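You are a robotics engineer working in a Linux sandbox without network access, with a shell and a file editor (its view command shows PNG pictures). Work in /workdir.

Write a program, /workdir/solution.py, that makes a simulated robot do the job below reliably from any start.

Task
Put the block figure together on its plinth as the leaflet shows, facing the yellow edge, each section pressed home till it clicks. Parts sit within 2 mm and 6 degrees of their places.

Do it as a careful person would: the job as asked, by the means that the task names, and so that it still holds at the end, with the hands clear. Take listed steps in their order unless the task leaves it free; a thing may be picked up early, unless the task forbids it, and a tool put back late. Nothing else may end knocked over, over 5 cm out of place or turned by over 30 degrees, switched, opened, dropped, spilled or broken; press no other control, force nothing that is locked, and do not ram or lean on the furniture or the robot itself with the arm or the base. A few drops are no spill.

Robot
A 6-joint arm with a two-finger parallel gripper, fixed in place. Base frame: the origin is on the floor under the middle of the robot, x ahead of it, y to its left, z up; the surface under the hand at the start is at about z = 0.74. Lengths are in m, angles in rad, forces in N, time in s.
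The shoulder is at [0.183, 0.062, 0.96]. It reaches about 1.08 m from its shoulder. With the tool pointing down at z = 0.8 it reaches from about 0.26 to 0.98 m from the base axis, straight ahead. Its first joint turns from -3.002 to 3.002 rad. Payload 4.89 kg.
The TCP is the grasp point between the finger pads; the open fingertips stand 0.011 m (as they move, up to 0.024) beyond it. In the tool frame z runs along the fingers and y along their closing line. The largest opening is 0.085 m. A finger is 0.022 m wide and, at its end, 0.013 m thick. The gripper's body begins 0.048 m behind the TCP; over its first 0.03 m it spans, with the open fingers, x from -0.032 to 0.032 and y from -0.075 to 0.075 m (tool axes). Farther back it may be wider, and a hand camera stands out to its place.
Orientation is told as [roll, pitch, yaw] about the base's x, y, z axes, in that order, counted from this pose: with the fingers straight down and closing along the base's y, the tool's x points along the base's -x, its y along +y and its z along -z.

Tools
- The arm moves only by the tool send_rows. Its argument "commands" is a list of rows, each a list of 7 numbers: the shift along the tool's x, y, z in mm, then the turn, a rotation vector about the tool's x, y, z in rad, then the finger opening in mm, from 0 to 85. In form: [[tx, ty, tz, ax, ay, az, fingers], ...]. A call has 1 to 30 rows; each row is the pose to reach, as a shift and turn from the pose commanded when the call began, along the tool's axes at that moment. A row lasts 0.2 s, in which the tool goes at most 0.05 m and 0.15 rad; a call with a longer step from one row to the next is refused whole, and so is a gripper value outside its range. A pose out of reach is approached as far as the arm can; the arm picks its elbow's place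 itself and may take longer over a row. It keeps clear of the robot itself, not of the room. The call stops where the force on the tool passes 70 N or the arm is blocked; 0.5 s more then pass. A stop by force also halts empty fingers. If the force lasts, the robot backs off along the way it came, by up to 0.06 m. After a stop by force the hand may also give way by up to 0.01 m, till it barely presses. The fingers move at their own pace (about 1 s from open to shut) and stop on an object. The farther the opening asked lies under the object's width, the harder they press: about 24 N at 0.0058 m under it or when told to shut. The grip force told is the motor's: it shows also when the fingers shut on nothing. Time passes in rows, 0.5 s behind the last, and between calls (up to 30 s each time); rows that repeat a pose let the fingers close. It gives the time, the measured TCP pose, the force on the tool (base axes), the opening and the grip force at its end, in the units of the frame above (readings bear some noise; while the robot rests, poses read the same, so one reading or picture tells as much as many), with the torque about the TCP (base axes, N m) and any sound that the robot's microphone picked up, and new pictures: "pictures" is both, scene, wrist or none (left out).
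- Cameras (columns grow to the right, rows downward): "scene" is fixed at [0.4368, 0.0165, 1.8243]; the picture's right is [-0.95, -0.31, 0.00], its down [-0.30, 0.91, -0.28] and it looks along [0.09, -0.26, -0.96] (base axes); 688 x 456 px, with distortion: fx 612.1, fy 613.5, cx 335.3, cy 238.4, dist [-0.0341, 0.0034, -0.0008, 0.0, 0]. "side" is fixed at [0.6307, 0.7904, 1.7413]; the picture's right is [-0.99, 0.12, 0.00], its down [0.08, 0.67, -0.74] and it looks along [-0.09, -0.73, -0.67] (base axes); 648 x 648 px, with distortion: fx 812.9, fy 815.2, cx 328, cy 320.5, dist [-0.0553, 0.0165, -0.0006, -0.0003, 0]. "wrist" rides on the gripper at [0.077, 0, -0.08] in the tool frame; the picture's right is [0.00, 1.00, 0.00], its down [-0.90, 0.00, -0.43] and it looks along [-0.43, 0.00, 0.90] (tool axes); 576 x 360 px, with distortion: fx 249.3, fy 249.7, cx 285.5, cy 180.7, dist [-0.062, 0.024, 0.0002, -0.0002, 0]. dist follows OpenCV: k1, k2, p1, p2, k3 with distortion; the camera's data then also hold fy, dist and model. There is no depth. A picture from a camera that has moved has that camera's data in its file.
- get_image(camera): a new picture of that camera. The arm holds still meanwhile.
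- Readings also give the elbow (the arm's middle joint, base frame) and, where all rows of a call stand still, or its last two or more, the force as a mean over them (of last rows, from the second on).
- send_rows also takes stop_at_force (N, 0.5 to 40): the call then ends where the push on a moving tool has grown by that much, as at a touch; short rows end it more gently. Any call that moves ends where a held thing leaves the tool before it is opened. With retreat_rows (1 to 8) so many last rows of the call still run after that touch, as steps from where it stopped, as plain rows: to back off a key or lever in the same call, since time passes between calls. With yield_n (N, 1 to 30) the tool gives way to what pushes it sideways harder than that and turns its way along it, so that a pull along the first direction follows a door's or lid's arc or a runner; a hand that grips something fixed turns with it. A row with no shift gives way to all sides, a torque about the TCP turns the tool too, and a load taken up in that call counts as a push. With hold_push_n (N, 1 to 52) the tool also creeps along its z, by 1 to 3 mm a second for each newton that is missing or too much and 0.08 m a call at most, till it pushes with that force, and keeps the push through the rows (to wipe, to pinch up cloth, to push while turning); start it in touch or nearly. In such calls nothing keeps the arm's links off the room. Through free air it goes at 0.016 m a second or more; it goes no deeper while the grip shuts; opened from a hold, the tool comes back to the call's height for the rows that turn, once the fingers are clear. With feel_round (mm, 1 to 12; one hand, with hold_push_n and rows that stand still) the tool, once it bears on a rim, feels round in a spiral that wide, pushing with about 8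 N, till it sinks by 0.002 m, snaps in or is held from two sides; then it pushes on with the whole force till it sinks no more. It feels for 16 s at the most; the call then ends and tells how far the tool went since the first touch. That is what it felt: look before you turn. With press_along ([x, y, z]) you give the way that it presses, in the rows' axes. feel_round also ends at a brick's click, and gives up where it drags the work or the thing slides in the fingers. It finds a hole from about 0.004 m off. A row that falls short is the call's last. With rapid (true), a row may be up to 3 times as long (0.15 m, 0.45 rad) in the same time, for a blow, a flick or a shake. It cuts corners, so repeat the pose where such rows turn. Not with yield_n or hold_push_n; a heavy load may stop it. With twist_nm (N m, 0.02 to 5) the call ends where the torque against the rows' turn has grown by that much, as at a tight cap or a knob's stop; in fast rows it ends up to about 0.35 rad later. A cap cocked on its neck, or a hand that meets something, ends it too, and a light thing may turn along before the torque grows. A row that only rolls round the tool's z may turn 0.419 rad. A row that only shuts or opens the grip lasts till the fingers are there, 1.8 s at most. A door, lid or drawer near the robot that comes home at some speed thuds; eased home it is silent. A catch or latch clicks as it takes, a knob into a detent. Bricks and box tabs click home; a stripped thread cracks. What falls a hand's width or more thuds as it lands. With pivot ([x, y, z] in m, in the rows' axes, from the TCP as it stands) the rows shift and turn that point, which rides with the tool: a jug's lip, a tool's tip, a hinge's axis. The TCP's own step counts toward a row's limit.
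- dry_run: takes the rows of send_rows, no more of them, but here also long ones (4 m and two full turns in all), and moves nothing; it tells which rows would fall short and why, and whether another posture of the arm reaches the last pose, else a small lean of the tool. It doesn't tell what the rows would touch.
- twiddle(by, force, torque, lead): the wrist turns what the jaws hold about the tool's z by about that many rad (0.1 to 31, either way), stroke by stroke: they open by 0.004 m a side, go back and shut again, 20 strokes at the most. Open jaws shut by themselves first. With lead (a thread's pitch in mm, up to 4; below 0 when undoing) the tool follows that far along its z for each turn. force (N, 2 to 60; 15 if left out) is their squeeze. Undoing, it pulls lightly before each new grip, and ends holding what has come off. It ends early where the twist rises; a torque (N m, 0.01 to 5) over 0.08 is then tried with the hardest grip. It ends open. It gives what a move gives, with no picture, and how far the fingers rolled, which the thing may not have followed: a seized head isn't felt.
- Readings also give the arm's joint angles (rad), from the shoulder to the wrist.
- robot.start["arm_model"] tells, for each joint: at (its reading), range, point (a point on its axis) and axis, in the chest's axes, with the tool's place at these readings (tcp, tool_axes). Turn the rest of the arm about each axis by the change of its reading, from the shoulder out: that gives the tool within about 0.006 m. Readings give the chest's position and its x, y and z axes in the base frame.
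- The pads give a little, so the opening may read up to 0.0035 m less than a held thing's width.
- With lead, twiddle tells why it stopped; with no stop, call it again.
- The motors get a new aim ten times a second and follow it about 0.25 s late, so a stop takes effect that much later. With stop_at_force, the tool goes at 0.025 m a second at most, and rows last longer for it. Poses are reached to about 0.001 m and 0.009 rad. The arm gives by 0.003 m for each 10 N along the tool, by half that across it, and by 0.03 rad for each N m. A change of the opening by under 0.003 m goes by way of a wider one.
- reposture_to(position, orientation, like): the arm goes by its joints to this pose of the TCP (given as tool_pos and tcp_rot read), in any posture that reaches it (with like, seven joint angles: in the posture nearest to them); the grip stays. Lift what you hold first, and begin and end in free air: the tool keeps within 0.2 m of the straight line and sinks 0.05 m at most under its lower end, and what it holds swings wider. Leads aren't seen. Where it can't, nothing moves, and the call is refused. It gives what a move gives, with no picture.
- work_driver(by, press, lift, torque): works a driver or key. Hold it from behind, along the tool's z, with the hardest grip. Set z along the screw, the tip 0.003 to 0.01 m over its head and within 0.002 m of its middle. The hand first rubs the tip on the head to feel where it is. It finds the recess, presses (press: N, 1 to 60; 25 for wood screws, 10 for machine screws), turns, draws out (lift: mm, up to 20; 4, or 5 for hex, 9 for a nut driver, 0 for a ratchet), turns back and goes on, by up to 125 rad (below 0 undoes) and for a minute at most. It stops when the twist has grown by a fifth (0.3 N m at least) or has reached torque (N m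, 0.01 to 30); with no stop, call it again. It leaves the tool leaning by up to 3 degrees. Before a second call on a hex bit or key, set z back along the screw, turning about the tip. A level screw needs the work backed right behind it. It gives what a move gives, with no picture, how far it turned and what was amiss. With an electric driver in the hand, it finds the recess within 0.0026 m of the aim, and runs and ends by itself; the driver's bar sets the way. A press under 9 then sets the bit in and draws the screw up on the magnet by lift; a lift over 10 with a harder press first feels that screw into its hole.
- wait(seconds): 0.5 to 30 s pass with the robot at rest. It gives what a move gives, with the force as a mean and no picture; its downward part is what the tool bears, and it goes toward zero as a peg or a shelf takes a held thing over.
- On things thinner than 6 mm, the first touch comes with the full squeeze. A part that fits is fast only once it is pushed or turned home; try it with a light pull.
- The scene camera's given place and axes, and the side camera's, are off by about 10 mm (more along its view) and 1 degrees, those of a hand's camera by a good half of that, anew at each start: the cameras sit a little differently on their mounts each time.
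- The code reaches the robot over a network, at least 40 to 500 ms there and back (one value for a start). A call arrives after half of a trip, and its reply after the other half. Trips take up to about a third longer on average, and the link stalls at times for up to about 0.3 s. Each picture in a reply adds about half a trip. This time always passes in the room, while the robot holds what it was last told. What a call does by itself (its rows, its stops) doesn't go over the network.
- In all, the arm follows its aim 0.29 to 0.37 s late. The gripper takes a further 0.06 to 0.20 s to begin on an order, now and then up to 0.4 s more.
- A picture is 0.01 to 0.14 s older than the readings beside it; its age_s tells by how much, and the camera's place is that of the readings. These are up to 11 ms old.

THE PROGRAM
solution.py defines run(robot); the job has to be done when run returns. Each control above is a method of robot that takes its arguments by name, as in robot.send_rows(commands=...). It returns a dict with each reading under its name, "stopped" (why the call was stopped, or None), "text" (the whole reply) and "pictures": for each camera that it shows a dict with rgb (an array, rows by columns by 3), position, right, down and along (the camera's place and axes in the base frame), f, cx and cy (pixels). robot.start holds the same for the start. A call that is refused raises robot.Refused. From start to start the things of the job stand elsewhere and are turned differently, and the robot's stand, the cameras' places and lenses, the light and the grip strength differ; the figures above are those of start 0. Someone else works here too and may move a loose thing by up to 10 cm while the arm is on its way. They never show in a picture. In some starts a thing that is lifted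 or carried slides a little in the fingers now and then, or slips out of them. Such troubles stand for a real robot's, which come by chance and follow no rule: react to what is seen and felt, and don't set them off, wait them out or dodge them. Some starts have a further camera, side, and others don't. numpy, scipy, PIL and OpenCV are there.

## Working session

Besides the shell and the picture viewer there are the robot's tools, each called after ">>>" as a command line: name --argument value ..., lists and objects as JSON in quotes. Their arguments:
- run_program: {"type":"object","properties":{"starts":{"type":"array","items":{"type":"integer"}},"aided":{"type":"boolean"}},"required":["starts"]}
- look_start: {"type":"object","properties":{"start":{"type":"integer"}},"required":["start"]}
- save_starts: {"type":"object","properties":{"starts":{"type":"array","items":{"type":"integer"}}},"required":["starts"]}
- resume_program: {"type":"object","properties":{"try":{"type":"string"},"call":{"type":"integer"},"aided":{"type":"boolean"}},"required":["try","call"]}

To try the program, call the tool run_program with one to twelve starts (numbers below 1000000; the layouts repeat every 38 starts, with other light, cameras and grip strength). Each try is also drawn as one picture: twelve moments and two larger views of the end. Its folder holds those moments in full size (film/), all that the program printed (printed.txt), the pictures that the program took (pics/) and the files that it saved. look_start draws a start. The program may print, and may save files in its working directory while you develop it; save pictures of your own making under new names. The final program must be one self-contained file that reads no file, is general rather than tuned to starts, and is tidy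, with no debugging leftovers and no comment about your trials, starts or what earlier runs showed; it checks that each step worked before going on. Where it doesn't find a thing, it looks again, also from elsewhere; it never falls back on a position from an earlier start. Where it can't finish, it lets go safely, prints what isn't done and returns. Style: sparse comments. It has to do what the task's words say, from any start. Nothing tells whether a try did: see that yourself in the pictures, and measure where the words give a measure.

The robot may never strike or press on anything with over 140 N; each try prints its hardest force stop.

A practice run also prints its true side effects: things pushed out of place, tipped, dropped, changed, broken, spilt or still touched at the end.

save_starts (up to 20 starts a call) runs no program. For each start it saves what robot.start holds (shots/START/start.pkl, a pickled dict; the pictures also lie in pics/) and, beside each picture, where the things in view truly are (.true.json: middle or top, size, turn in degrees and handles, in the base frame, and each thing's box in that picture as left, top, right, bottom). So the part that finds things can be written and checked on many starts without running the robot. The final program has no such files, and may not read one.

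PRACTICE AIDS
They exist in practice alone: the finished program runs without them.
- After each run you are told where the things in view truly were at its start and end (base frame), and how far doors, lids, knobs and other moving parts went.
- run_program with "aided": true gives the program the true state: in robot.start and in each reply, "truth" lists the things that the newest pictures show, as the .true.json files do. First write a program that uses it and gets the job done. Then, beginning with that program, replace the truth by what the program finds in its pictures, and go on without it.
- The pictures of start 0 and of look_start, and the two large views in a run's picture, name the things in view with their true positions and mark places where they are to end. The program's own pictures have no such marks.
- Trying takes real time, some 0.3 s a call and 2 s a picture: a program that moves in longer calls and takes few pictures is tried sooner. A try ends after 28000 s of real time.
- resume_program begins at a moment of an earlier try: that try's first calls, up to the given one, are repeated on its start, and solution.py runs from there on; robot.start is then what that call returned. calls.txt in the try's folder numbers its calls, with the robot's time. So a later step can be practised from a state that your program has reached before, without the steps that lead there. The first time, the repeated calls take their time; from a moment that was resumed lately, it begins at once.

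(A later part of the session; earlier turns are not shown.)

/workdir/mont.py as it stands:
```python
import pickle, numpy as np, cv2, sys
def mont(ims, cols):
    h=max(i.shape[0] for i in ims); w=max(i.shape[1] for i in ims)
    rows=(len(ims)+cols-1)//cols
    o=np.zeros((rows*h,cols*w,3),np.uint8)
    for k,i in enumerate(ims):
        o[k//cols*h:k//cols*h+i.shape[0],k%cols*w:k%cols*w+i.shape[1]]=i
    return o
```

```bash
cd /workdir && cat src/g_plan.py dev.py t2.py
```

```text
# ---------------------------------------------------------------- planning

LENS = np.array([0.077, 0, -0.08])
HAND_BODY = np.array([[[-0.032, -0.075, -0.078], [0.032, 0.075, -0.048]], [[-0.041, -0.045, -0.2], [0.041, 0.045, -0.078]],
                      [[-0.056, -0.028, -0.14], [0, 0.028, -0.083]], [[0, -0.008, -0.125], [0.07, 0.008, -0.09]],
                      [[0.064, -0.017, -0.111], [0.102, 0.017, -0.074]]])
APPROACH = 0.055
Hold = collections.namedtuple('Hold', 'pose width cost')


@functools.lru_cache(256)
def hand_boxes(opening, closed):
    """The hand, with all the room that its fingers sweep between two openings, and the corners of all that."""
    fingers = np.array([finger_boxes(opening), finger_boxes(closed)])[:, [0, 1, 2, 3, 5, 6, 7, 8]]
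    boxes = np.concatenate([np.stack([fingers[:, :, 0].min(0), fingers[:, :, 1].max(0)], 1), HAND_BODY])
    return boxes, np.concatenate([grid(*box.T) for box in boxes])


def slant(T):
    """How far the tool leans from straight down."""
    return np.pi - lean(T)


def backed(T, distance):
    return shifted(T, -distance * T[:3, 2])


@functools.lru_cache(None)
def holds(shape):
    """The ways to pinch a shape between two opposite sides, each as the tool's pose in the shape's frame."""
    found = []
    for a, b in ((1, 0), (0, 1)):
        cells = np.zeros((3, 1)) + grid(*[[0] if k == a else np.arange(shape.low[k] + MM, shape.high[k], 2 * MM) for k in range(3)]).T
        within = ((cells[[b, 2]] > shape.boxes[:, 0][:, [b, 2], None]) & (cells[[b, 2]] < shape.boxes[:, 1][:, [b, 2], None])).all(1)
        low = np.where(within, shape.boxes[:, 0, a, None], 1).min(0)
        high = np.where(within, shape.boxes[:, 1, a, None], -1).max(0)
        cells, low, high = cells.T[low < high], low[low < high], high[low < high]
        closing = np.eye(3)[a]
        for pitch in np.arange(24) * 15 * DEG:
            along = rot(closing * pitch) @ -EZ
            axes = np.c_[cross(closing, along), closing, along]
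            u, v = cells @ axes[:, 0], cells @ along
            for offset in shape.centre @ axes[:, 0] + np.array([0, -4, 4, -9, 9, -16, 16, -26, 26]) * MM:
                first = v[np.abs(u - offset) < 0.034].min() - MM
                for tip in np.arange(min(v.max() - 3 * MM, first + 0.05), first + 6 * MM, -3 * MM):
                    swept = (np.abs(u - offset) < 0.0125) & (v < tip + 1.5 * MM)
                    if not swept.any():
                        continue
                    near, far = low[swept].min(), high[swept].max()
                    touch = (np.abs(u - offset) < 0.011) & (v < tip) & (v > tip - 0.036) & (low < near + 1e-4) & (high > far - 1e-4)
                    area, width = touch.sum() * 4, far - near
                    if area < 70 or not 0.012 < width < 0.073:
                        continue
                    middle = cells[touch].mean(0)
                    lever = abs(middle[b] - shape.centre[b] / 2)
                    cost = 200 / area + lever / 0.012 + abs(offset - middle @ axes[:, 0]) / 0.03 + 0.1 * (a == 0)
                    T = pose(axes @ [offset, (near + far) / 2, tip - tip_reach(width)], axes)
                    found += [Hold(T, width, cost), Hold(T @ pose(axes=rot(EZ * np.pi)), width, cost)]
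    return sorted(found, key=lambda hold: hold.cost)


class Room:
    """The obstacles of a scene as points, each with a radius."""

    def __init__(self, scene, arm, but=None):
        self.scene, self.arm = scene, arm
        groups = [(apply(T, shape.skin), 0.0) for shape, T in scene.pieces(but)] + [(scene.cloth, 0.0)]
        x, y, z = MAT.high
        rim = np.r_[grid(np.arange(-x, x, 0.005), [-y, y], [z]), grid([-x, x], np.arange(-y, y, 0.005), [z])]
        groups.append((apply(scene.mat.pose, rim), 0.0))
        if scene.leaflet.pose is not None:
            sheet = grid(np.linspace(-0.21, 0.21, 43), [0], np.linspace(0, 0.302, 31))
            foot = sheet[sheet[:, 2] < 0.17] @ rot(-EX * 60 * DEG).T
            groups += [(apply(scene.leaflet.pose, sheet), 5 * MM), (apply(scene.leaflet.pose, foot), 0.0)]
        self.points = np.concatenate([points for points, _ in groups])
        self.radii = np.concatenate([np.full(len(points), radius) for points, radius in groups])
        self.tree = cKDTree(self.points)

    def _gap(self, T, boxes, limit):
        local = (self.points - T[:3, 3]) @ T[:3, :3]
        low, high = boxes[:, 0].min(0) - limit, boxes[:, 1].max(0) + limit
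        near = np.flatnonzero(np.abs(local[:, 2] - (low[2] + high[2]) / 2) < (high[2] - low[2]) / 2)
        near = near[((local[near] > low) & (local[near] < high)).all(1)]
        return (box_distance(boxes, local[near]) - self.radii[near]).min(initial=limit)

    def height(self, T, points):
        world = apply(T, points)
        return (world[:, 2] - self.scene.ground(world, 2 * MM)).min()

    def clearance(self, T, opening, closed=None, held=None, limit=0.02):
        """The least gap between the obstacles and the hand, the wrist or a held (shape, pose in the hand); -1 out of reach."""
        posture = self.arm.posture(T)
        if posture is None:
            return -1.0
        housings = posture[2]
        x, y, _ = apply(inv(self.scene.mat.pose), housings).T
        gap = min(self.tree.query(housings)[0].min(), housings[:, 2].min() - MAT_TOP, 0.64 - np.abs(x).max(), 0.45 - y.max()) - 0.075
        boxes, corners = hand_boxes(round(opening, 4), round(opening if closed is None else closed, 4))
        gap = min(gap, self.height(T, corners) + MM)
        if gap > 0:
            gap = min(gap, self._gap(T, boxes, limit))
        if gap > 0 and held is not None:
            gap = min(gap, self._gap(T @ held[1], held[0].boxes, limit))
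        return gap

    def best_opening(self, T, width, plays=(7 * MM, 4.5 * MM, 3 * MM)):
        """The opening with the most room on both sides of the fingers, at a pose and on the way in, and that room."""
        best = (-1.0, 0.085)
        for play in plays:
            opening = min(width + 2 * play, 0.085)
            room = min(self.clearance(T, opening, width, limit=0.008), (opening - width) / 2)
            for distance in (0.015, 0.035, APPROACH):
                if room > max(best[0], 0):
                    room = min(room, self.clearance(backed(T, distance), opening, limit=0.008))
            best = max(best, (room, opening))
            if room >= 4 * MM or room < -6 * MM:
                break
        return best

    def between(self, A, B, step, turn):
        """Poses along a straight line that turn the way the last joint can."""
        tilts = [pose(axes=turn_onto(-EZ, T[:3, 2])) for T in (A, B)]
        yaws = [np.arctan2(*(inv(tilt) @ T)[1::-1, 0]) for tilt, T in zip(tilts, (A, B))]
        (swing_a, roll_a, _), (swing_b, roll_b, _) = self.arm.posture(A, loose=True), self.arm.posture(B, loose=True)
        wanted = swing_b - swing_a - (roll_b - roll_a)
        spin = wanted + wrap(yaws[1] - yaws[0] - wanted)
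        count = int(max(np.linalg.norm(B[:3, 3] - A[:3, 3]) / step, (abs(spin) + angle_between(*tilts)) / turn)) + 1
        return [pose(A[:3, 3] + s * (B[:3, 3] - A[:3, 3]), blend(*tilts, s)[:3, :3] @ rot(EZ * spin * s) @ (inv(tilts[0]) @ A)[:3, :3])
                for s in np.arange(1, count + 1) / count]

    def lifted(self, T, level):
        """The pose raised to a level, and drawn in as far as the reach demands."""
        inward = unit((self.arm.base - T[:3, 3]) * [1, 1, 0])
        for pull in np.arange(0, 0.2, 0.02):
            raised = shifted(T, EZ * max(level - T[2, 3], 0) + inward * pull)
            if self.arm.posture(raised, loose=True) is not None:
                return raised
        return T

    def route(self, start, goal, opening, held=None):
        """The corners of the lowest clear way, or None."""
        ends = [(T[:3, 3], self.clearance(T, opening, held=held)) for T in (start, goal)]
        corners = hand_boxes(round(opening, 4), round(opening, 4))[1]
        if held is not None:
            corners = np.r_[corners, apply(held[1], held[0].corners)]
        floors = [self.height(T, corners) for T in (start, goal)]

        def clear(T):
            away = [np.linalg.norm(T[:3, 3] - place) for place, _ in ends]
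            need = min(0.016, *(min(0.6 * gap, gap - MM) + 0.1 * d for (_, gap), d in zip(ends, away)))
            floor = min(0.06, *(f - 9 * MM + 0.4 * d for f, d in zip(floors, away)))
            return self.height(T, corners) >= floor and self.clearance(T, opening, held=held) >= need

        low, high = sorted((start[2, 3], goal[2, 3]))
        for level in np.arange(low, max(high, 1.1) + 0.06, 0.025):
            way = [start, self.lifted(start, level), self.lifted(goal, level), goal]
            way = [B for A, B in zip([None] + way, way) if A is None or not np.allclose(A, B, atol=1e-4)]
            poses = [T for A, B in zip(way, way[1:]) for T in self.between(A, B, 0.02, 0.15)]
            if all(clear(poses[k]) for k in sorted(range(len(poses)), key=lambda k: k % 4)):
                return way
        return None

    def viewpoints(self, target, heading, distance, tilt, radius):
        """Tool poses from which the camera sees a target, those nearest to the wanted line of sight first."""
        options = grid(np.arange(-11, 13) * 15 * DEG, np.array([0, -12, 12, 24]) * DEG, [1, 1.2, 1.5, 1.9])
        pieces = [(shape, T) for shape, T in self.scene.pieces() + self.scene.leaflet.pieces
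                  if np.linalg.norm(shape.middle(T) - target) > radius]
        for turn, extra, farther in options[np.argsort(np.abs(options - [0, 0, 1]) @ [1.0, 1.5, 1.2])]:
            face = rot(EZ * (heading + turn))
            eye = target + face @ rot(-EY * (tilt + extra)) @ EZ * distance * farther
            axes = face @ rot(-EY * (tilt + extra - 19 * DEG)) @ TOOL_DOWN
            T = pose(eye - axes @ LENS, axes)
            sight = target + radius * 0.6 * np.array([EX, -EX, EY, -EY, 0 * EZ]) - eye
            hidden = sum((entry(s.boxes, apply(inv(P), eye), sight @ P[:3, :3])[0] < 0.85).sum() for s, P in pieces)
            if hidden <= 1 and self.clearance(T, 0.085) >= 0.018:
                yield T
import pickle,glob,json,sys,time,os
for f in sorted(glob.glob('/workdir/src/[a-x]_*.py')): exec(compile(open(f).read(),f,'exec'))
from mont import mont
SH={'figure plinth':PLINTH,'white-booted leg':leg(WHITE),'red-booted leg':leg(RED),'hip section':HIP,'belly section':BELLY,'chest section':CHEST,'neck section':NECK,'snout section':SNOUT,'brow section':BROW,'little crown':CROWN,'figure ear':EAR,'white-sleeved arm':arm(WHITE,-1),'red-sleeved arm':arm(RED,1),'white figure hand':hand(WHITE),'red figure hand':hand(RED)}
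def toolpose(c): return pose(c['tool_pos'],Rotation.from_euler('xyz',c['tcp_rot']).as_matrix()@TOOL_DOWN)
def truepose(x):
    s=SH[x['name']]; R=rot(EZ*x['yaw']*DEG); c=s.centre.copy()
    if s is PLINTH: c[1]-=0.0005
    T=pose(np.array(x['centre'])-R@c,R)
    for z in (0.74,0.748):
        if abs(T[2,3]-z)<0.0012: T[2,3]=z-0.0001
    return T
def load(run):
    L=pickle.load(open(run+'/log.pkl','rb')); M=np.eye(4); V=[]
    for c in L:
        v=View(c,M,toolpose(c),c['gw']); v.truth=c['truth']; v.tag=c['tag']; V.append(v)
    return V,M
def draw(v,things,f=4,box=None,gamma=0.7):
    im=((v.rgb[...,::-1]/255.)**gamma*255).astype(np.uint8)
    x0,y0,x1,y1=box if box is not None else (0,0,*v.size)
    im=cv2.copyMakeBorder(im,300,300,300,300,0)[y0+300:y1+300,x0+300:x1+300]
    im=cv2.resize(im,None,fx=f,fy=f,interpolation=cv2.INTER_CUBIC)
    for i,(s,T) in enumerate(things):
        _,p,w,k,o=v.outline(s,T,things[:i]+things[i+1:])
        for q in p: cv2.circle(im,tuple(np.round((q-[x0,y0]+.5)*f-.5).astype(int)),1,(255,0,255),-1)
    return im
def crop(v,s,T,things=None,size=(400,300),k=1.15):
    c=v.project(s.middle(T)); r=s.radius/np.linalg.norm(s.middle(T)-v.eye)*v.focal[0]*k
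    w=int(r)+1; h=int(w*size[1]/size[0]); c=np.clip(c,-50,v.size+50).astype(int); w=min(w,240);h=min(h,180)
    return cv2.resize(draw(v,things if things is not None else [(s,T)],size[0]/(2*w),(c[0]-w,c[1]-h,c[0]+w,c[1]+h)),size)
NAMES={'left ear':'figure ear','right ear':'figure ear','white hand':'white figure hand','red hand':'red figure hand'}
def compare(name,shape,T,truth):
    if T is None: return 9,999,999
    x=min((x for x in truth if x['name']==NAMES.get(name,name)),key=lambda x:np.linalg.norm(x['centre']-shape.middle(T)))
    if x['tilt']<3: d,a=shape.gap(T,truepose(x)); return d,a/DEG,x['tilt']
    return np.linalg.norm(x['centre']-shape.middle(T)),abs(lean(T)/DEG-x['tilt']),x['tilt']
from dev import *
Ms=pickle.load(open('mounts0.pkl','rb'))
for run in sys.argv[1:]:
    V,M=load(run); S=[v for v in V[:6] if v.eye[2]>.99]; t=time.time(); sc=Scene(); tt=lambda:round(time.time()-t,1)
    for v in S: v.evidence
    t0=tt(); ok=sc.find_mat(S); t1=tt(); q=sc.seek(sc.figure,S); t2=tt()
    sc.figure.slack=FLAT*[1,1,5,5,5,1]
    refine(S,[sc.figure,sc.mat],windows=(12,8,5,3),calibrate=True)
    D=inv(Ms[run])@M
    print(run,len(S),ok,round(q,2),'mount err',(D[:3,3]*1000).round(1),(rotvec(D)/DEG).round(2),t0,t1,t2,tt())
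    sc.find_leaflet(S); sc.find_cloth(S); out=[]
    for p in sc.loose:
        q=sc.seek(p,S); d,a,ti=compare(p.name,p.shape,p.pose,S[-1].truth)
        out.append(f"{'!!' if d>.004 or a>6 else ''}{p.name[:11]} q{q:.2f} {d*1000:.1f}mm {a:.0f}° t{ti}")
    print('  ',' | '.join(out),tt(),flush=True)
```

```bash
cd /workdir && cat auto.py label.py train.py; cat base0.py ex4.py; ps aux | grep train | head
```

```text
from dev import *
import label as LB, inspect
src=open('src/d_fit.py').read(); src=src[src.index('def refine('):src.index('def coverage(')]
src=src.replace('def refine(','def refine2(').replace("            edges = find_edges(view, body, pieces_of(bodies, body) + list(others), window)","            edges = find_edges(view, body, pieces_of(view.bodies, body) + list(others), window) if body in view.bodies else None").replace("[body.pose for body in bodies]","[getattr(body,'anchor',body.pose) for body in bodies]")
exec(src)
def fits(x,s,T,d=.003,a=5):
    yaw=min(abs(wrap(np.arctan2((T@S)[1,0],(T@S)[0,0])-x['yaw']*DEG)) for S in s.twins)/DEG
    return np.linalg.norm(s.middle(T)-x['centre'])<d and abs(lean(T)/DEG-x['tilt'])<a and (x['tilt']>45 or yaw<a+3)
def hunt(sc,b,views,others,x,start=None):
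    s=b.shape; c=np.array(x['centre']); near=sorted((v for v in views if v.shows(c[None],5)[0]),key=lambda v:np.linalg.norm(v.eye-c))[:5]
    if not near: return
    if x['tilt']>40: near=[plain(v) for v in near]
    if start is not None: P=[start]
    else:
        t=x['tilt']*DEG; R=[]
        if t<45*DEG:
            for a in np.arange(24)*15*DEG:
                r=rot(np.array([np.cos(a),np.sin(a),0])*t); R.append(rot(EZ*(x['yaw']*DEG-np.arctan2(r[1,0],r[0,0])))@r)
        else: R=[rot(EZ*a)@rot(EX*t)@rot(EZ*k) for a in np.arange(24)*15*DEG for k in np.arange(8)*np.pi/4]
        P=np.array([pose(c-r@s.centre,r) for r in R]); sco=sum(clue(v).match(s,P,np.zeros((1,3)))[:,0] for v in near); Q=[]
        for k in np.argsort(-sco)[:20]:
            if all(s.gap(P[k],o)[1]>25*DEG for o in Q): Q.append(P[k])
        P=Q[:3]
    res=[]
    for T in P:
        t=Body(s,shifted(T,c-s.middle(T)),np.r_[.0004,.0004,.0004,.3,.3,.3]); refine(near,[t],others,(6,4,3,3))
        up=t.pose[2,:3]; ax=np.eye(3)[np.abs(up).argmax()]*np.sign(up[np.abs(up).argmax()])
        if x['tilt'] in (90,180) and up@ax>.98:
            T=pose(c,t.pose[:3,:3]@turn_onto(ax,up))@pose(-s.centre); t=Body(s,T,np.r_[.0003,.0003,.0003,.003,.003,.1]); refine(near,[t],others,(4,3))
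        q,am=judge(near,t,others)
        if fits(x,s,t.pose): res.append((q,t.pose))
    if res:
        q,T=max(res,key=lambda r:r[0])
        if q>.36: b.pose=T; b.anchor=shifted(T,c-s.middle(T)); b.slack=np.r_[.0004,.0004,.0004,.02,.02,.02]
import copy
def plain(v):
    w=copy.copy(v); w.evidence=(classify(v.rgb)@(255*(COLOUR[:,None]==COLOUR)).astype('f')*.999).astype(np.uint8); return w
_cl={}
def clue(v):
    if v not in _cl:
        if len(_cl)>8: _cl.pop(next(iter(_cl)))
        _cl[v]=Clues(v)
    return _cl[v]
def solve(V,mat,leaf,first=(8,5),known=None):
    I={}
    for v in V:
        v.all=[]
        for x in v.truth:
            if x['name'] not in SH: continue
            k=(x['name'],tuple(x['centre']),x['yaw'],x['tilt'])
            if k not in I:
                b=I[k]=Body(SH[x['name']]); b.x=x; b.views=[]; b.key=k
                if x['tilt']<2:
                    b.pose=b.anchor=truepose(x); flat=x['tilt']==0 and min(abs(b.pose[2,3]-z) for z in (.7399,.7479))<1e-5
                    b.slack=np.r_[.0003,.0003,.0001,.001,.001,.005] if flat else np.r_[.0004,.0004,.0005,[.01+x['tilt']*.015]*2,.005]
                elif known and k in known and known[k] is not None:
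                    b.pose=known[k]; b.anchor=shifted(b.pose,x['centre']-b.middle); b.slack=np.r_[.0004,.0004,.0004,.1,.1,.1]
            I[k].views.append(v); v.all.append(I[k])
    def joint(w,furn=()):
        for v in V: v.bodies=[b for b in v.all if b.pose is not None]+list(furn)
        refine2(V,[b for b in I.values() if b.pose is not None]+list(furn),windows=w,calibrate=True)
    joint(first)
    for b in I.values():
        if b.pose is None:
            v=b.views[0]; st=[T for n,T in getattr(v,'belief',[]) if NAMES.get(n,n)==b.x['name'] and T is not None and fits(b.x,b.shape,T,.004,6)]
            hunt(None,b,b.views,pieces_of(v.all,b),b.x,st[0] if st else None)
    joint((4,3))
    for f in (mat,leaf):
        if f is not None:
            for v in V: v.bodies=[b for b in v.all if b.pose is not None]+[f]
            refine2(V[:40],[f],windows=(6,4))
    return I
def write(name,V,mat,leaf,extra=1):
    for i,v in enumerate(V):
        th=[(b.shape,b.pose) for b in v.all if b.pose is not None]; un=[(np.array(b.x['centre']),b.shape.radius+.003) for b in v.all if b.pose is None]
        lab,o=LB.label(v,th,un,mat.pose,leaf.pose if leaf else None); LB.store(f'{name}_{i}',v,lab,o,th,[LB.weight(*t) for t in th])
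if __name__=='__main__':
    Ms=pickle.load(open('mounts0.pkl','rb')); F=pickle.load(open('furn0.pkl','rb')); os.makedirs('fits',exist_ok=True)
    for run in list(Ms)[int(sys.argv[1])::2]:
        t=time.time(); V,M=load(run); M[:]=Ms[run]; leaf,mat=F[run]; f=f'fits/{run[5:]}.pkl'; known=None
        if '005' in run: leaf=pickle.load(open('leaf5.pkl','rb'))
        mat=pose(mat[:3,3],rot(EZ*45*DEG))
        if os.path.exists(f): M[:],mat,leaf,known=pickle.load(open(f,'rb'))
        M0=M.copy(); mat=Body(MAT,mat,FLAT*[1,1,1,1,1,1e-4]); leaf=Body(LEAFLET,leaf,FLAT*[.05,.05,1,1,1,.005]); I=solve(V,mat,leaf,known=known); D=inv(M0)@M
        q=[judge(b.views,b,pieces_of(b.views[0].all,b))[0] for b in I.values() if b.pose is not None]
        print(run,(D[:3,3]*1000).round(1),(rotvec(D)/DEG).round(2),(M[:3,3]*1000).round(1),np.percentile(q,[0,50,100]).round(2),[(b.x['name'],b.x['tilt'],len(b.views)) for b in I.values() if b.pose is None],round(time.time()-t),flush=True)
        pickle.dump((M,mat.pose,leaf.pose,{k:b.pose for k,b in I.items()}),open(f,'wb')); write(run[5:],V,mat,leaf)
from dev import *
U=np.array([1,1,0])/2**.5; W=np.array([1,-1,0])/2**.5
PAL=np.array([(0,0,0),(120,120,160),(60,60,90),(90,30,120),(0,255,255),(0,170,200),(0,110,130),(0,0,255),(0,0,150),(120,0,255),(255,255,255),(200,200,160),(255,180,220),(0,255,0),(0,140,0),(255,120,0),(160,60,0),(170,170,170),(150,220,200),(0,120,255)]+[(255,0,255)]*236,np.uint8)
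def core_boxes(op):
    b=finger_boxes(op)[[0,1,5,6]].copy(); b[:,0]+=.002; b[:,1]-=.002; return b
_c={}
def label(v,things,unknown,mat,leaf):
    """things [(shape,T)], unknown [(centre,radius)]"""
    w,h=v.size; key=(w,h,*v.focal,*v.middle,*v.dist)
    if key not in _c: _c.clear(); _c[key]=(v.rays(grid(np.arange(h),np.arange(w))[:,::-1].astype(float))@v.camera[:3,:3]).astype('f')
    rays=_c[key]@v.camera[:3,:3].T
    th=list(things)+[(MAT,mat)]+([(LEAFLET,leaf)] if leaf is not None else [])
    d,k,o=v.trace(th,rays); lab=k.astype(np.uint8)
    kit=((o>=0)&(o<len(things))).reshape(h,w); ign=np.zeros(h*w,bool)
    unk=np.zeros(h*w,bool)
    for c,r in unknown:
        to=c-v.eye; unk|=(rays@to>np.sqrt(max(to@to-r*r,0)))&(d>np.linalg.norm(to)-r)
    sub=rays.reshape(h,w,3)[::4,::4].reshape(-1,3); up=lambda m:cv2.resize(m.reshape((h+3)//4,-1).astype(np.uint8),(w,h),interpolation=cv2.INTER_NEAREST).ravel()>0
    Rm=np.c_[U,W,EZ]; o3=(v.eye-mat[:3,3])@Rm
    ign|=up(np.isfinite(entry(np.array([[[.52,-.2,0],[1.6,.5,.02]],[[.52,.15,0],[1.2,.45,.28]]]),o3,sub@Rm)[0]))&(o<0)
    zone=up(np.isfinite(entry(np.array([[[-.68,-.22,0],[-.34,.42,.1]],[[0.05,.17,0],[.55,.5,.1]]]),o3,sub@Rm)[0]))
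    hsv=cv2.cvtColor(cv2.GaussianBlur(v.rgb,(0,0),1.2),cv2.COLOR_RGB2HSV)
    m=(hsv[...,1]>172)&(hsv[...,0]>14)&(hsv[...,0]<32)&(hsv[...,2]>25)&zone.reshape(h,w)&(o<0).reshape(h,w)&~unk.reshape(h,w)&~ndimage.binary_dilation(kit,iterations=3)
    m=ndimage.binary_opening(m,iterations=2); lb,n=ndimage.label(m); m=np.isin(lb,[i for i in range(1,n+1) if (lb==i).sum()>150])
    hull=np.zeros((h,w),np.uint8)
    for c in cv2.findContours(m.astype(np.uint8),cv2.RETR_EXTERNAL,cv2.CHAIN_APPROX_SIMPLE)[0]: cv2.fillConvexPoly(hull,cv2.convexHull(c),1)
    m=ndimage.binary_fill_holes(m)
    free=o<0
    ign|=(ndimage.binary_dilation(hull>0,iterations=2)&~m).ravel()&free
    lab[m.ravel()&free]=FIRST[CLOTH]
    for kk,it in ((FIRST[FELT],2),(FIRST[PAPER],3)):
        a=(lab==kk).reshape(h,w); z=(lab==0).reshape(h,w)
        ign|=((ndimage.binary_dilation(a,iterations=it)&z)|(ndimage.binary_dilation(z,iterations=it-1)&a)).ravel()
    if leaf is not None:
        ign|=up(np.isfinite(entry(np.array([[[-.22,0,0],[.22,.17,.02]]]),apply(inv(pose(leaf[:3,3]*[1,1,0]+[0,0,.74],leaf[:3,:3]@rot(EX*30*DEG))),v.eye),sub@(leaf[:3,:3]@rot(EX*30*DEG)))[0]))&(lab==0)
    ign|=unk
    if v.tool is not None:
        low=np.arange(h*w)>=w*130; fd=np.full(h*w,np.inf); fd[low]=v.finger_distance(rays[low],2*MM)
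        back=inv(v.tool); near=np.flatnonzero(np.isfinite(fd)); cd=np.full(h*w,np.inf); cd[near]=entry(core_boxes(v.opening),apply(back,v.eye),rays[near]@back[:3,:3].T)[0]
        ign|=fd<d; core=cd<d; ign&=~core; lab[core]=0
    lab[ign]=255
    return lab.reshape(h,w),o.reshape(h,w)
def store(name,v,lab,o,things,wts):
    os.makedirs('ds',exist_ok=True); np.save(f'ds/{name}.npy',np.dstack([v.rgb,lab])); C=[]
    for i,(s,T) in enumerate(things):
        yy,xx=np.nonzero((o==i)&(lab<255)&(lab>0))
        if len(xx)>40:
            j=np.random.randint(len(xx),size=6); C+=[(xx[a],yy[a],wts[i]*min(1,len(xx)/600)**.5) for a in j]
    np.save(f'ds/{name}.c.npy',np.array(C).reshape(-1,3))
def weight(s,T):
    cols=set(COLOUR[s.kinds]); return (2.5 if cols=={WHITE} else 1.5 if WHITE in cols or s is EAR else 1)*(3 if lean(T)>.8 else 1)
def show(v,lab): return np.hstack([v.rgb[...,::-1],(PAL[lab]*.6+v.rgb[...,::-1]*.4).astype(np.uint8)])
if __name__=='__main__':
    Ms=pickle.load(open('mounts0.pkl','rb')); F=pickle.load(open('furn0.pkl','rb')); ims=[]
    for run in list(Ms)[int(sys.argv[1])::2]:
        if run.endswith('63'): continue
        V,M=load(run); M[:]=Ms[run]; leaf,mat=F[run]
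        if '005' in run: leaf=pickle.load(open('leaf5.pkl','rb'))
        mat=pose(mat[:3,3],rot(EZ*45*DEG))
        for i,v in enumerate(V):
            th=[(SH[x['name']],truepose(x)) for x in v.truth if x['tilt']==0]
            un=[(np.array(x['centre']),SH[x['name']].radius+.003) for x in v.truth if x['tilt']>0]
            lab,o=label(v,th,un,mat,leaf); store(f'{run[5:]}_{i}',v,lab,o,th,[weight(*t) for t in th])
            if i in (4,): ims.append(cv2.resize(show(v,lab),None,fx=.7,fy=.7,interpolation=cv2.INTER_AREA)); cv2.imwrite(f'v/lab{sys.argv[1]}.png',mont(ims,2))
import os; os.environ['OPENBLAS_NUM_THREADS']='1'
import numpy as np, cv2, glob, pickle, sys, time, multiprocessing as mp
from scipy.linalg.blas import sgemm
cv2.setNumThreads(0)
NC=20
SPEC=[(3,12,24),(3,24,24),(1,96,32),(3,32,32),(1,128,32),(3,32,32),(1,128,32),(3,32,32),(3,32,32),(3,32,24),(3,24,24),(1,24,NC)]
SIZES=[(k*k*a+1)*b for k,a,b in SPEC]
def split(flat):
    o=np.cumsum([0]+SIZES); return [flat[o[i]:o[i+1]].reshape(-1,SPEC[i][2]) for i in range(len(SPEC))]
def fold(x): n,h,w,c=x.shape; return x.reshape(n,h//2,2,w//2,2*c).transpose(0,1,3,2,4).reshape(n,h//2,w//2,4*c)
def unfold(x): n,h,w,c=x.shape; return x.reshape(n,h,w,2,c//2).transpose(0,1,3,2,4).reshape(n,2*h,2*w,c//4)
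def conv(x,Wb,relu=True):
    n,h,w,c=x.shape; W,b=Wb[:-1],Wb[-1]; co=len(b)
    if len(W)==c:
        y=x.reshape(-1,c)@W; y+=b; y=y.reshape(n,h,w,co); xp=x
    else:
        xp=np.zeros((n,h+2,w+2,c),'f'); xp[:,1:-1,1:-1]=x; X=xp.reshape(-1,c); L=len(X)-2*(w+2)-2
        Y=np.empty((len(X),co),'f'); Y[:]=b
        for k in range(9):
            o=k//3*(w+2)+k%3; sgemm(1,W[k*c:(k+1)*c].T,X[o:o+L].T,1,Y[:L].T,overwrite_c=1)
        y=Y.reshape(n,h+2,w+2,co)[:,:h,:w]
    return (np.maximum(y,0) if relu else y),xp
def back(dy,y,xp,Wb,G,relu=True,need=True):
    n,h,w,co=dy.shape; c=xp.shape[-1]; W=Wb[:-1]
    if len(W)==c:
        D=(dy*(y>0) if relu else dy).reshape(-1,co); G[:-1]+=xp.reshape(-1,c).T@D; G[-1]+=np.ones(len(D),'f')@D
        return (D@W.T).reshape(n,h,w,c)
    D=np.zeros((n,h+2,w+2,co),'f'); np.multiply(dy,y>0,out=D[:,:h,:w]); X=xp.reshape(-1,c); L=len(X)-2*(w+2)-2; D=D.reshape(-1,co)[:L]
    G[-1]+=np.ones(L,'f')@D; dX=np.zeros_like(X) if need else None
    for k in range(9):
        o=k//3*(w+2)+k%3; G[k*c:(k+1)*c]+=X[o:o+L].T@D
        if need: sgemm(1,W[k*c:(k+1)*c].T,D.T,1,dX[o:o+L].T,trans_a=1,overwrite_c=1)
    return dX.reshape(xp.shape)[:,1:-1,1:-1] if need else None
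def upadd(x,s): n,h,w,c=x.shape; return (s.reshape(n,h,2,w,2,c)+x[:,:,None,:,None]).reshape(s.shape)
def pool(d): return d[:,::2,::2]+d[:,1::2,::2]+d[:,::2,1::2]+d[:,1::2,1::2]
def forward(P,x):
    Y=[];XP=[]
    def f(x,relu=True):
        y,xp=conv(x,P[len(Y)],relu); Y.append(y);XP.append(xp); return y
    for l in range(4): x=f(f(fold(x)))
    for l in (5,3,1): x=f(upadd(x,Y[l]))
    z=f(x,False); z-=z.max(-1,keepdims=True); e=np.exp(z); e/=e.sum(-1,keepdims=True)
    return e,Y,XP
def grad(P,G,x,t):
    p,Y,XP=forward(P,x); wt=t.sum(-1,keepdims=True); loss=-(t*np.log(p+1e-6)).sum()/wt.size
    b=lambda i,d,**k:back(d,Y[i],XP[i],P[i],G[i],**k)
    d=b(11,(p*wt-t)/np.float32(wt.size),relu=False); S={}
    for i,l in ((10,1),(9,3),(8,5)): S[l]=b(i,d); d=pool(S[l])
    for l in (7,5,3,1):
        if l in S: d=d+S[l]
        d=b(l-1,b(l,d),need=l>1)
        if l>1: d=unfold(d)
    return loss
def norm(rgb): return (np.sqrt(rgb/np.float32(255))*4-2.6).astype('f')
CW=np.r_[.4,np.ones(16),.4,.3,.3].astype('f'); CW[10:13]=1.4; CW[13:15]=1.6; CW[[3,6,9,12]]=2; CW[15:17]=.7
EYE=np.zeros((256,NC),'f'); EYE[:NC]=np.diag(CW)/4
class Data:
    def __init__(s,pats,seed):
        s.f=[];pw=[]
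        for pat,w in pats:
            fs=sorted(f for f in glob.glob(pat) if f[-6]!='.' and f not in s.f); s.f+=fs; pw+=[w]*len(fs)
        s.T=[]
        for e in 'ch':
            C=[np.load(f[:-3]+e+'.npy') if os.path.exists(f[:-3]+e+'.npy') else np.zeros((0,3)) for f in s.f]; C=np.concatenate([np.c_[c,np.full(len(c),i)] for i,c in enumerate(C)])
            cum=np.cumsum(C[:,2]*np.array(pw)[C[:,3].astype(int)]); s.T.append((C,cum/cum[-1]))
        s.r=np.random.default_rng(seed); s.pw=np.cumsum(pw)/np.sum(pw)
    def one(s,S=112):
        r=s.r; u=r.random()
        if u<.87: C,cum=s.T[int(u>.47)]; x,y,_,i=C[np.searchsorted(cum,r.random())]; a=np.load(s.f[int(i)],mmap_mode='r'); x+=r.normal()*16; y+=r.normal()*16
        else: a=np.load(s.f[np.searchsorted(s.pw,r.random())],mmap_mode='r'); x,y=r.random(2)*a.shape[1::-1]
        h,w=a.shape[:2]; sc=np.exp(r.uniform(-.25,.3)); an=r.uniform(0,6.3) if r.random()<.5 else r.normal()*.15
        m=S/2*sc; x=np.clip(x,m*.9,w-m*.9); y=np.clip(y,m*.9,h-m*.9)
        A=sc*np.array([[np.cos(an),-np.sin(an)],[np.sin(an),np.cos(an)]])@np.diag([r.choice([-1,1]),1])
        R=int(m*1.45)+2; x0,y0=max(int(x)-R,0),max(int(y)-R,0); a=np.array(a[y0:int(y)+R,x0:int(x)+R])
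        Mx=np.c_[A,[x-x0,y-y0]-A@[(S-1)/2]*1 if 0 else np.array([x-x0,y-y0])-A@np.full(2,(S-1)/2)]
        im=cv2.warpAffine(a[...,:3].astype('f'),Mx,(S,S),flags=cv2.INTER_CUBIC|cv2.WARP_INVERSE_MAP,borderMode=cv2.BORDER_REPLICATE)
        lab=cv2.warpAffine(a[...,3].copy(),Mx,(S,S),flags=cv2.INTER_NEAREST|cv2.WARP_INVERSE_MAP,borderValue=255)
        u=r.random()
        if u<.3: im=cv2.GaussianBlur(im,(0,0),r.uniform(.4,1.1))
        elif u<.45: im=im+(im-cv2.GaussianBlur(im,(0,0),1.2))*np.float32(r.uniform(0,.8))
        im=(np.clip(im,0,255)/255)**np.float32(np.exp(r.normal()*.12)); g=im.mean(-1,keepdims=True); im=g+(im-g)*np.float32(r.uniform(.85,1.15))
        im=im*(np.exp(r.normal()*.16+r.normal(size=3)*.025+r.normal()*np.array([.035,0,-.045]))*255).astype('f')
        im+=r.standard_normal((S,S,r.choice([1,3])),dtype='f')*np.float32(r.uniform(0,2)**2)
        t=EYE[lab[::2,::2]]+EYE[lab[1::2,::2]]+EYE[lab[::2,1::2]]+EYE[lab[1::2,1::2]]
        return norm(np.clip(im,0,255).round()),t
class Soap:
    def __init__(s,W):
        a,b=W.shape; s.L=np.zeros((a,a),'f');s.R=np.zeros((b,b),'f');s.QL=None;s.m=np.zeros_like(W);s.v=np.zeros_like(W);s.t=0
    def step(s,W,G,lr,wd):
        s.L+=(G@G.T-s.L)*.02; s.R+=(G.T@G-s.R)*.02
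        if s.QL is None: s.QL=np.linalg.eigh(s.L)[1][:,::-1].copy(); s.QR=np.linalg.eigh(s.R)[1][:,::-1].copy(); return
        s.t+=1; s.m+=(G-s.m)*.06; g=s.QL.T@G@s.QR; s.v+=(g*g-s.v)*.015
        u=(s.QL.T@s.m@s.QR)/(np.sqrt(s.v/(1-.985**s.t))+1e-10)/(1-.94**s.t); W-=lr*(s.QL@u@s.QR.T)+lr*wd*W
        if s.t%25==0 or s.t<25:
            A=s.L@s.QL; o=np.argsort(-(s.QL*A).sum(0)); s.v=s.v[o]; s.QL=np.linalg.qr(A[:,o])[0]
            A=s.R@s.QR; o=np.argsort(-(s.QR*A).sum(0)); s.v=s.v[:,o]; s.QR=np.linalg.qr(A[:,o])[0]
def main(init,out,secs,lr0,pats,B=4):
    N=sum(SIZES); sh=[np.frombuffer(mp.RawArray('f',N),'f') for _ in range(3)]; P=split(sh[0]); st=np.frombuffer(mp.RawArray('d',4)); bar=mp.Barrier(2); r=np.random.default_rng(0)
    if init=='-':
        for i,W in enumerate(P): W[:-1]=r.normal(size=W[:-1].shape)*np.sqrt((1 if i>7 else 2)/len(W))
    else: sh[0][:]=np.load(init)
    me=int(os.fork()==0); D=Data(pats,int(time.time())*2+me); G=split(sh[1+me]); GA,GB=split(sh[1]),split(sh[2])
    mine=[i for i in range(len(P)) if (i in (0,1,3,5,9,11))==me]; O={i:Soap(P[i]) for i in mine}; t0=time.time(); ls=[]; it=0; nxt=60
    while True:
        sh[1+me][:]=0; l=0
        for _ in range(B//2):
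            b=[D.one() for _ in range(2)]; l+=grad(P,G,np.stack([a for a,_ in b]),np.stack([a for _,a in b]))/(B//2)
        ls.append(l); it+=1
        if not me: st[0]=(time.time()-t0)/secs
        bar.wait(); f=st[0]
        if f>=1: break
        lr=lr0*min(1,it/100)*min(1,(1-f)/.6+.01)
        for i in mine: O[i].step(P[i],GA[i]+GB[i],np.float32(lr),.02)
        bar.wait()
        if not me and time.time()-t0>nxt: print(it,round(time.time()-t0),round(float(np.mean(ls)),4),flush=True); ls=[]; nxt+=max(60,secs/20); np.save(out,sh[0])
    if me: os._exit(0)
    np.save(out,sh[0]); print('done',it)
if __name__=='__main__':
    main(sys.argv[1],sys.argv[2],float(sys.argv[3]),float(sys.argv[4]),[(p.split('=')[0],float(p.split('=')[1])) for p in sys.argv[5:]])
import numpy as np, cv2, pickle
from scipy.spatial.transform import Rotation as Rot, Slerp
R0=np.diag([-1.,1,-1])
def rmat(rpy): return Rot.from_euler('xyz',rpy).as_matrix()@R0
def rpy_of(R): return Rot.from_matrix(R@R0.T).as_euler('xyz')
def Rz(a): return Rot.from_euler('z',a).as_matrix()
def Ry(a): return Rot.from_euler('y',a).as_matrix()
def Rx(a): return Rot.from_euler('x',a).as_matrix()
def camR(c): return np.array([c['right'],c['down'],c['along']],float).T
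def camK(c): return np.array([[c['f'],0,c['cx']],[0,c['fy'],c['cy']],[0,0,1.]])
def ray(c,uv):
    n=cv2.undistortPoints(np.array(uv,float).reshape(-1,1,2),camK(c),np.array(c['dist'],float)).reshape(-1,2)
    d=np.c_[n,np.ones(len(n))]@camR(c).T
    return d/np.linalg.norm(d,axis=1,keepdims=True)
def proj(c,P):
    q=(np.array(P,float).reshape(-1,3)-c['position'])@camR(c)
    return cv2.projectPoints(q,np.zeros(3),np.zeros(3),camK(c),np.array(c['dist'],float))[0].reshape(-1,2)
def tri(obs):
    A=np.zeros((3,3));b=np.zeros(3)
    for c,uv in obs:
        d=ray(c,uv)[0];M=np.eye(3)-np.outer(d,d);A+=M;b+=M@c['position']
    return np.linalg.solve(A,b)
CAM_P=np.array([0.077,0,-0.08]); CAM_R=np.array([[0,1,0],[-0.9028,0,-0.4301],[-0.4301,0,0.9028]]).T
class Arm:
    def __init__(s,robot):
        s.r=robot; s.last=robot.start; s.g=min(85,s.last['gripper_width']*1000); s.log=[]
    @property
    def p(s): return np.array(s.last['tool_pos'])
    @property
    def R(s): return rmat(s.last['tcp_rot'])
    def rows(s,p,R,g,step=0.045,astep=0.14):
        d=s.R.T@(np.array(p)-s.p); w=Rot.from_matrix(s.R.T@R).as_rotvec()
        n=int(max(1,np.ceil(np.linalg.norm(d)/step),np.ceil(np.linalg.norm(w)/astep)))
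        return [[*(d*1000*k/n),*(w*k/n),g] for k in range(1,n+1)]
    def go(s,p,R,g=None,step=0.045,hold=0,**kw):
        if g is not None: s.g=g
        while True:
            rows=s.rows(p,R,s.g,step)
            if len(rows)+hold<=30: break
            s.last=s.r.send_rows(commands=[[float(x) for x in r] for r in rows[:25]])
            if s.last['stopped']: return s.last
        rows+= [rows[-1]]*hold
        s.last=s.r.send_rows(commands=[[float(x) for x in r] for r in rows],**kw)
        return s.last
    def shot(s,tag,cam='wrist'):
        r=s.r.get_image(camera=cam)
        c=dict(r['pictures'][cam]); c['tag']=tag; c['tool_pos']=s.last['tool_pos']; c['tcp_rot']=s.last['tcp_rot']; c['q']=s.last['joint angles'];c['gw']=s.last['gripper_width']
        c['truth']=r.get('truth')
        s.log.append(c); return c
    def save(s,name='log.pkl'): pickle.dump(s.log,open(name,'wb'))
import time
def wrap(a): return (a+np.pi)%(2*np.pi)-np.pi
def az(p): return np.arctan2(p[1],p[0]-0.06)-0.2
def run(robot):
    a=Arm(robot); t0=time.time(); print('T',t0%10000)
    T=robot.start['truth']; rng=np.random.default_rng(int(abs(a.p[0]*1e4)+abs(robot.start['pictures']['wrist']['position'][1]*1e5)))
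    U=np.array([.7071,.7071,0]);V=np.array([.7071,-.7071,0])
    C=np.array([x['centre'] for x in T]); u=C@U; v=C@V
    uc,vc=(u.min()+u.max())/2,(v.min()+v.max())/2
    meta=[]
    def view(tgt,yaw,tilt,h,g,roll=0,off=0):
        R=Rz(yaw)@Ry(tilt)@Rx(roll)@R0
        al=R@CAM_R@Rx(off)@[0,0,1]
        cp=tgt+al*(h/al[2]); p=cp-R@CAM_P
        if p[2]<0.84 or max(p@V,cp@V)>v.max()+0.01+0.4*(min(p[2],cp[2])-.84) or (min(p@U,cp@U)<u.min()-0.03 and p[2]<.88) or np.hypot(p[0]-.06,p[1])>0.9 or np.hypot(p[0]-.06,p[1])<0.3: return None
        if abs(wrap(yaw-az(p)))>2.6: return None
        return p,R,g,wrap(yaw-az(p))
    def do(w):
        p,R,g,rel=w
        if abs(rel-a.rel)>2.5: 
            m=(p+a.p)/2; a.go(m,Rz(az(m)+(rel+a.rel)/2)@R0)
        d=a.R.T@(p-a.p); wv=Rot.from_matrix(a.R.T@R).as_rotvec()
        n=int(max(1,np.ceil(np.linalg.norm(d)/0.08),np.ceil(np.linalg.norm(wv)/0.3)))
        a.last=robot.send_rows(commands=[[float(x) for x in (*(d*1000*k/n),*(wv*k/n),g)] for k in list(range(1,n+1))+[n]],rapid=True)
        a.rel=rel; a.g=g
        if a.last['stopped']: print(a.last['stopped'])
        c=a.shot('')
    a.rel=wrap(-az(a.p))
    pts=[(-.24,-.05),(0,-.05),(.24,-.05),(.24,.08),(0,.08),(-.24,.08)]
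    for k,(du,dv) in enumerate(pts):
        tgt=(uc+du)*U+(vc+dv)*V+[0,0,.75]
        w=view(tgt,-np.pi/4+rng.normal()*.2,rng.uniform(0,.3),rng.uniform(.26,.32),85)
        if w: do(w)
    ws=[]
    pl=[x for x in T if x['name']=='figure plinth']
    odd=[x for x in T if x['tilt']>3]; oth=[x for x in T if x['tilt']<=3 and x not in pl]
    lst=pl*3+odd*2+[x for x in odd if x['tilt']>40]*2+[x for x in oth if 'white figure' in x['name']]
    lst+=[oth[i] for i in rng.permutation(len(oth))[:max(3,30-len(lst))]]
    for x in lst:
        for _ in range(50):
            w=view(np.array(x['centre'])+np.r_[rng.normal(size=2)*.012,0],rng.uniform(-np.pi,np.pi),rng.uniform(-.35,.3),rng.uniform(.13,.2),rng.choice([85,85,70,55,45]),rng.normal()*.12)
            if w: ws.append(w); break
    while ws:
        i=min(range(len(ws)),key=lambda i:max(np.linalg.norm(ws[i][0]-a.p)/.08,abs(ws[i][3]-a.rel)/.3)); do(ws.pop(i))
    a.save(); print('T',time.time()%10000,time.time()-t0,len(a.log))
agent     2838  0.0  0.0   4320  2680 ?        S    09:34   0:00 grep train
```

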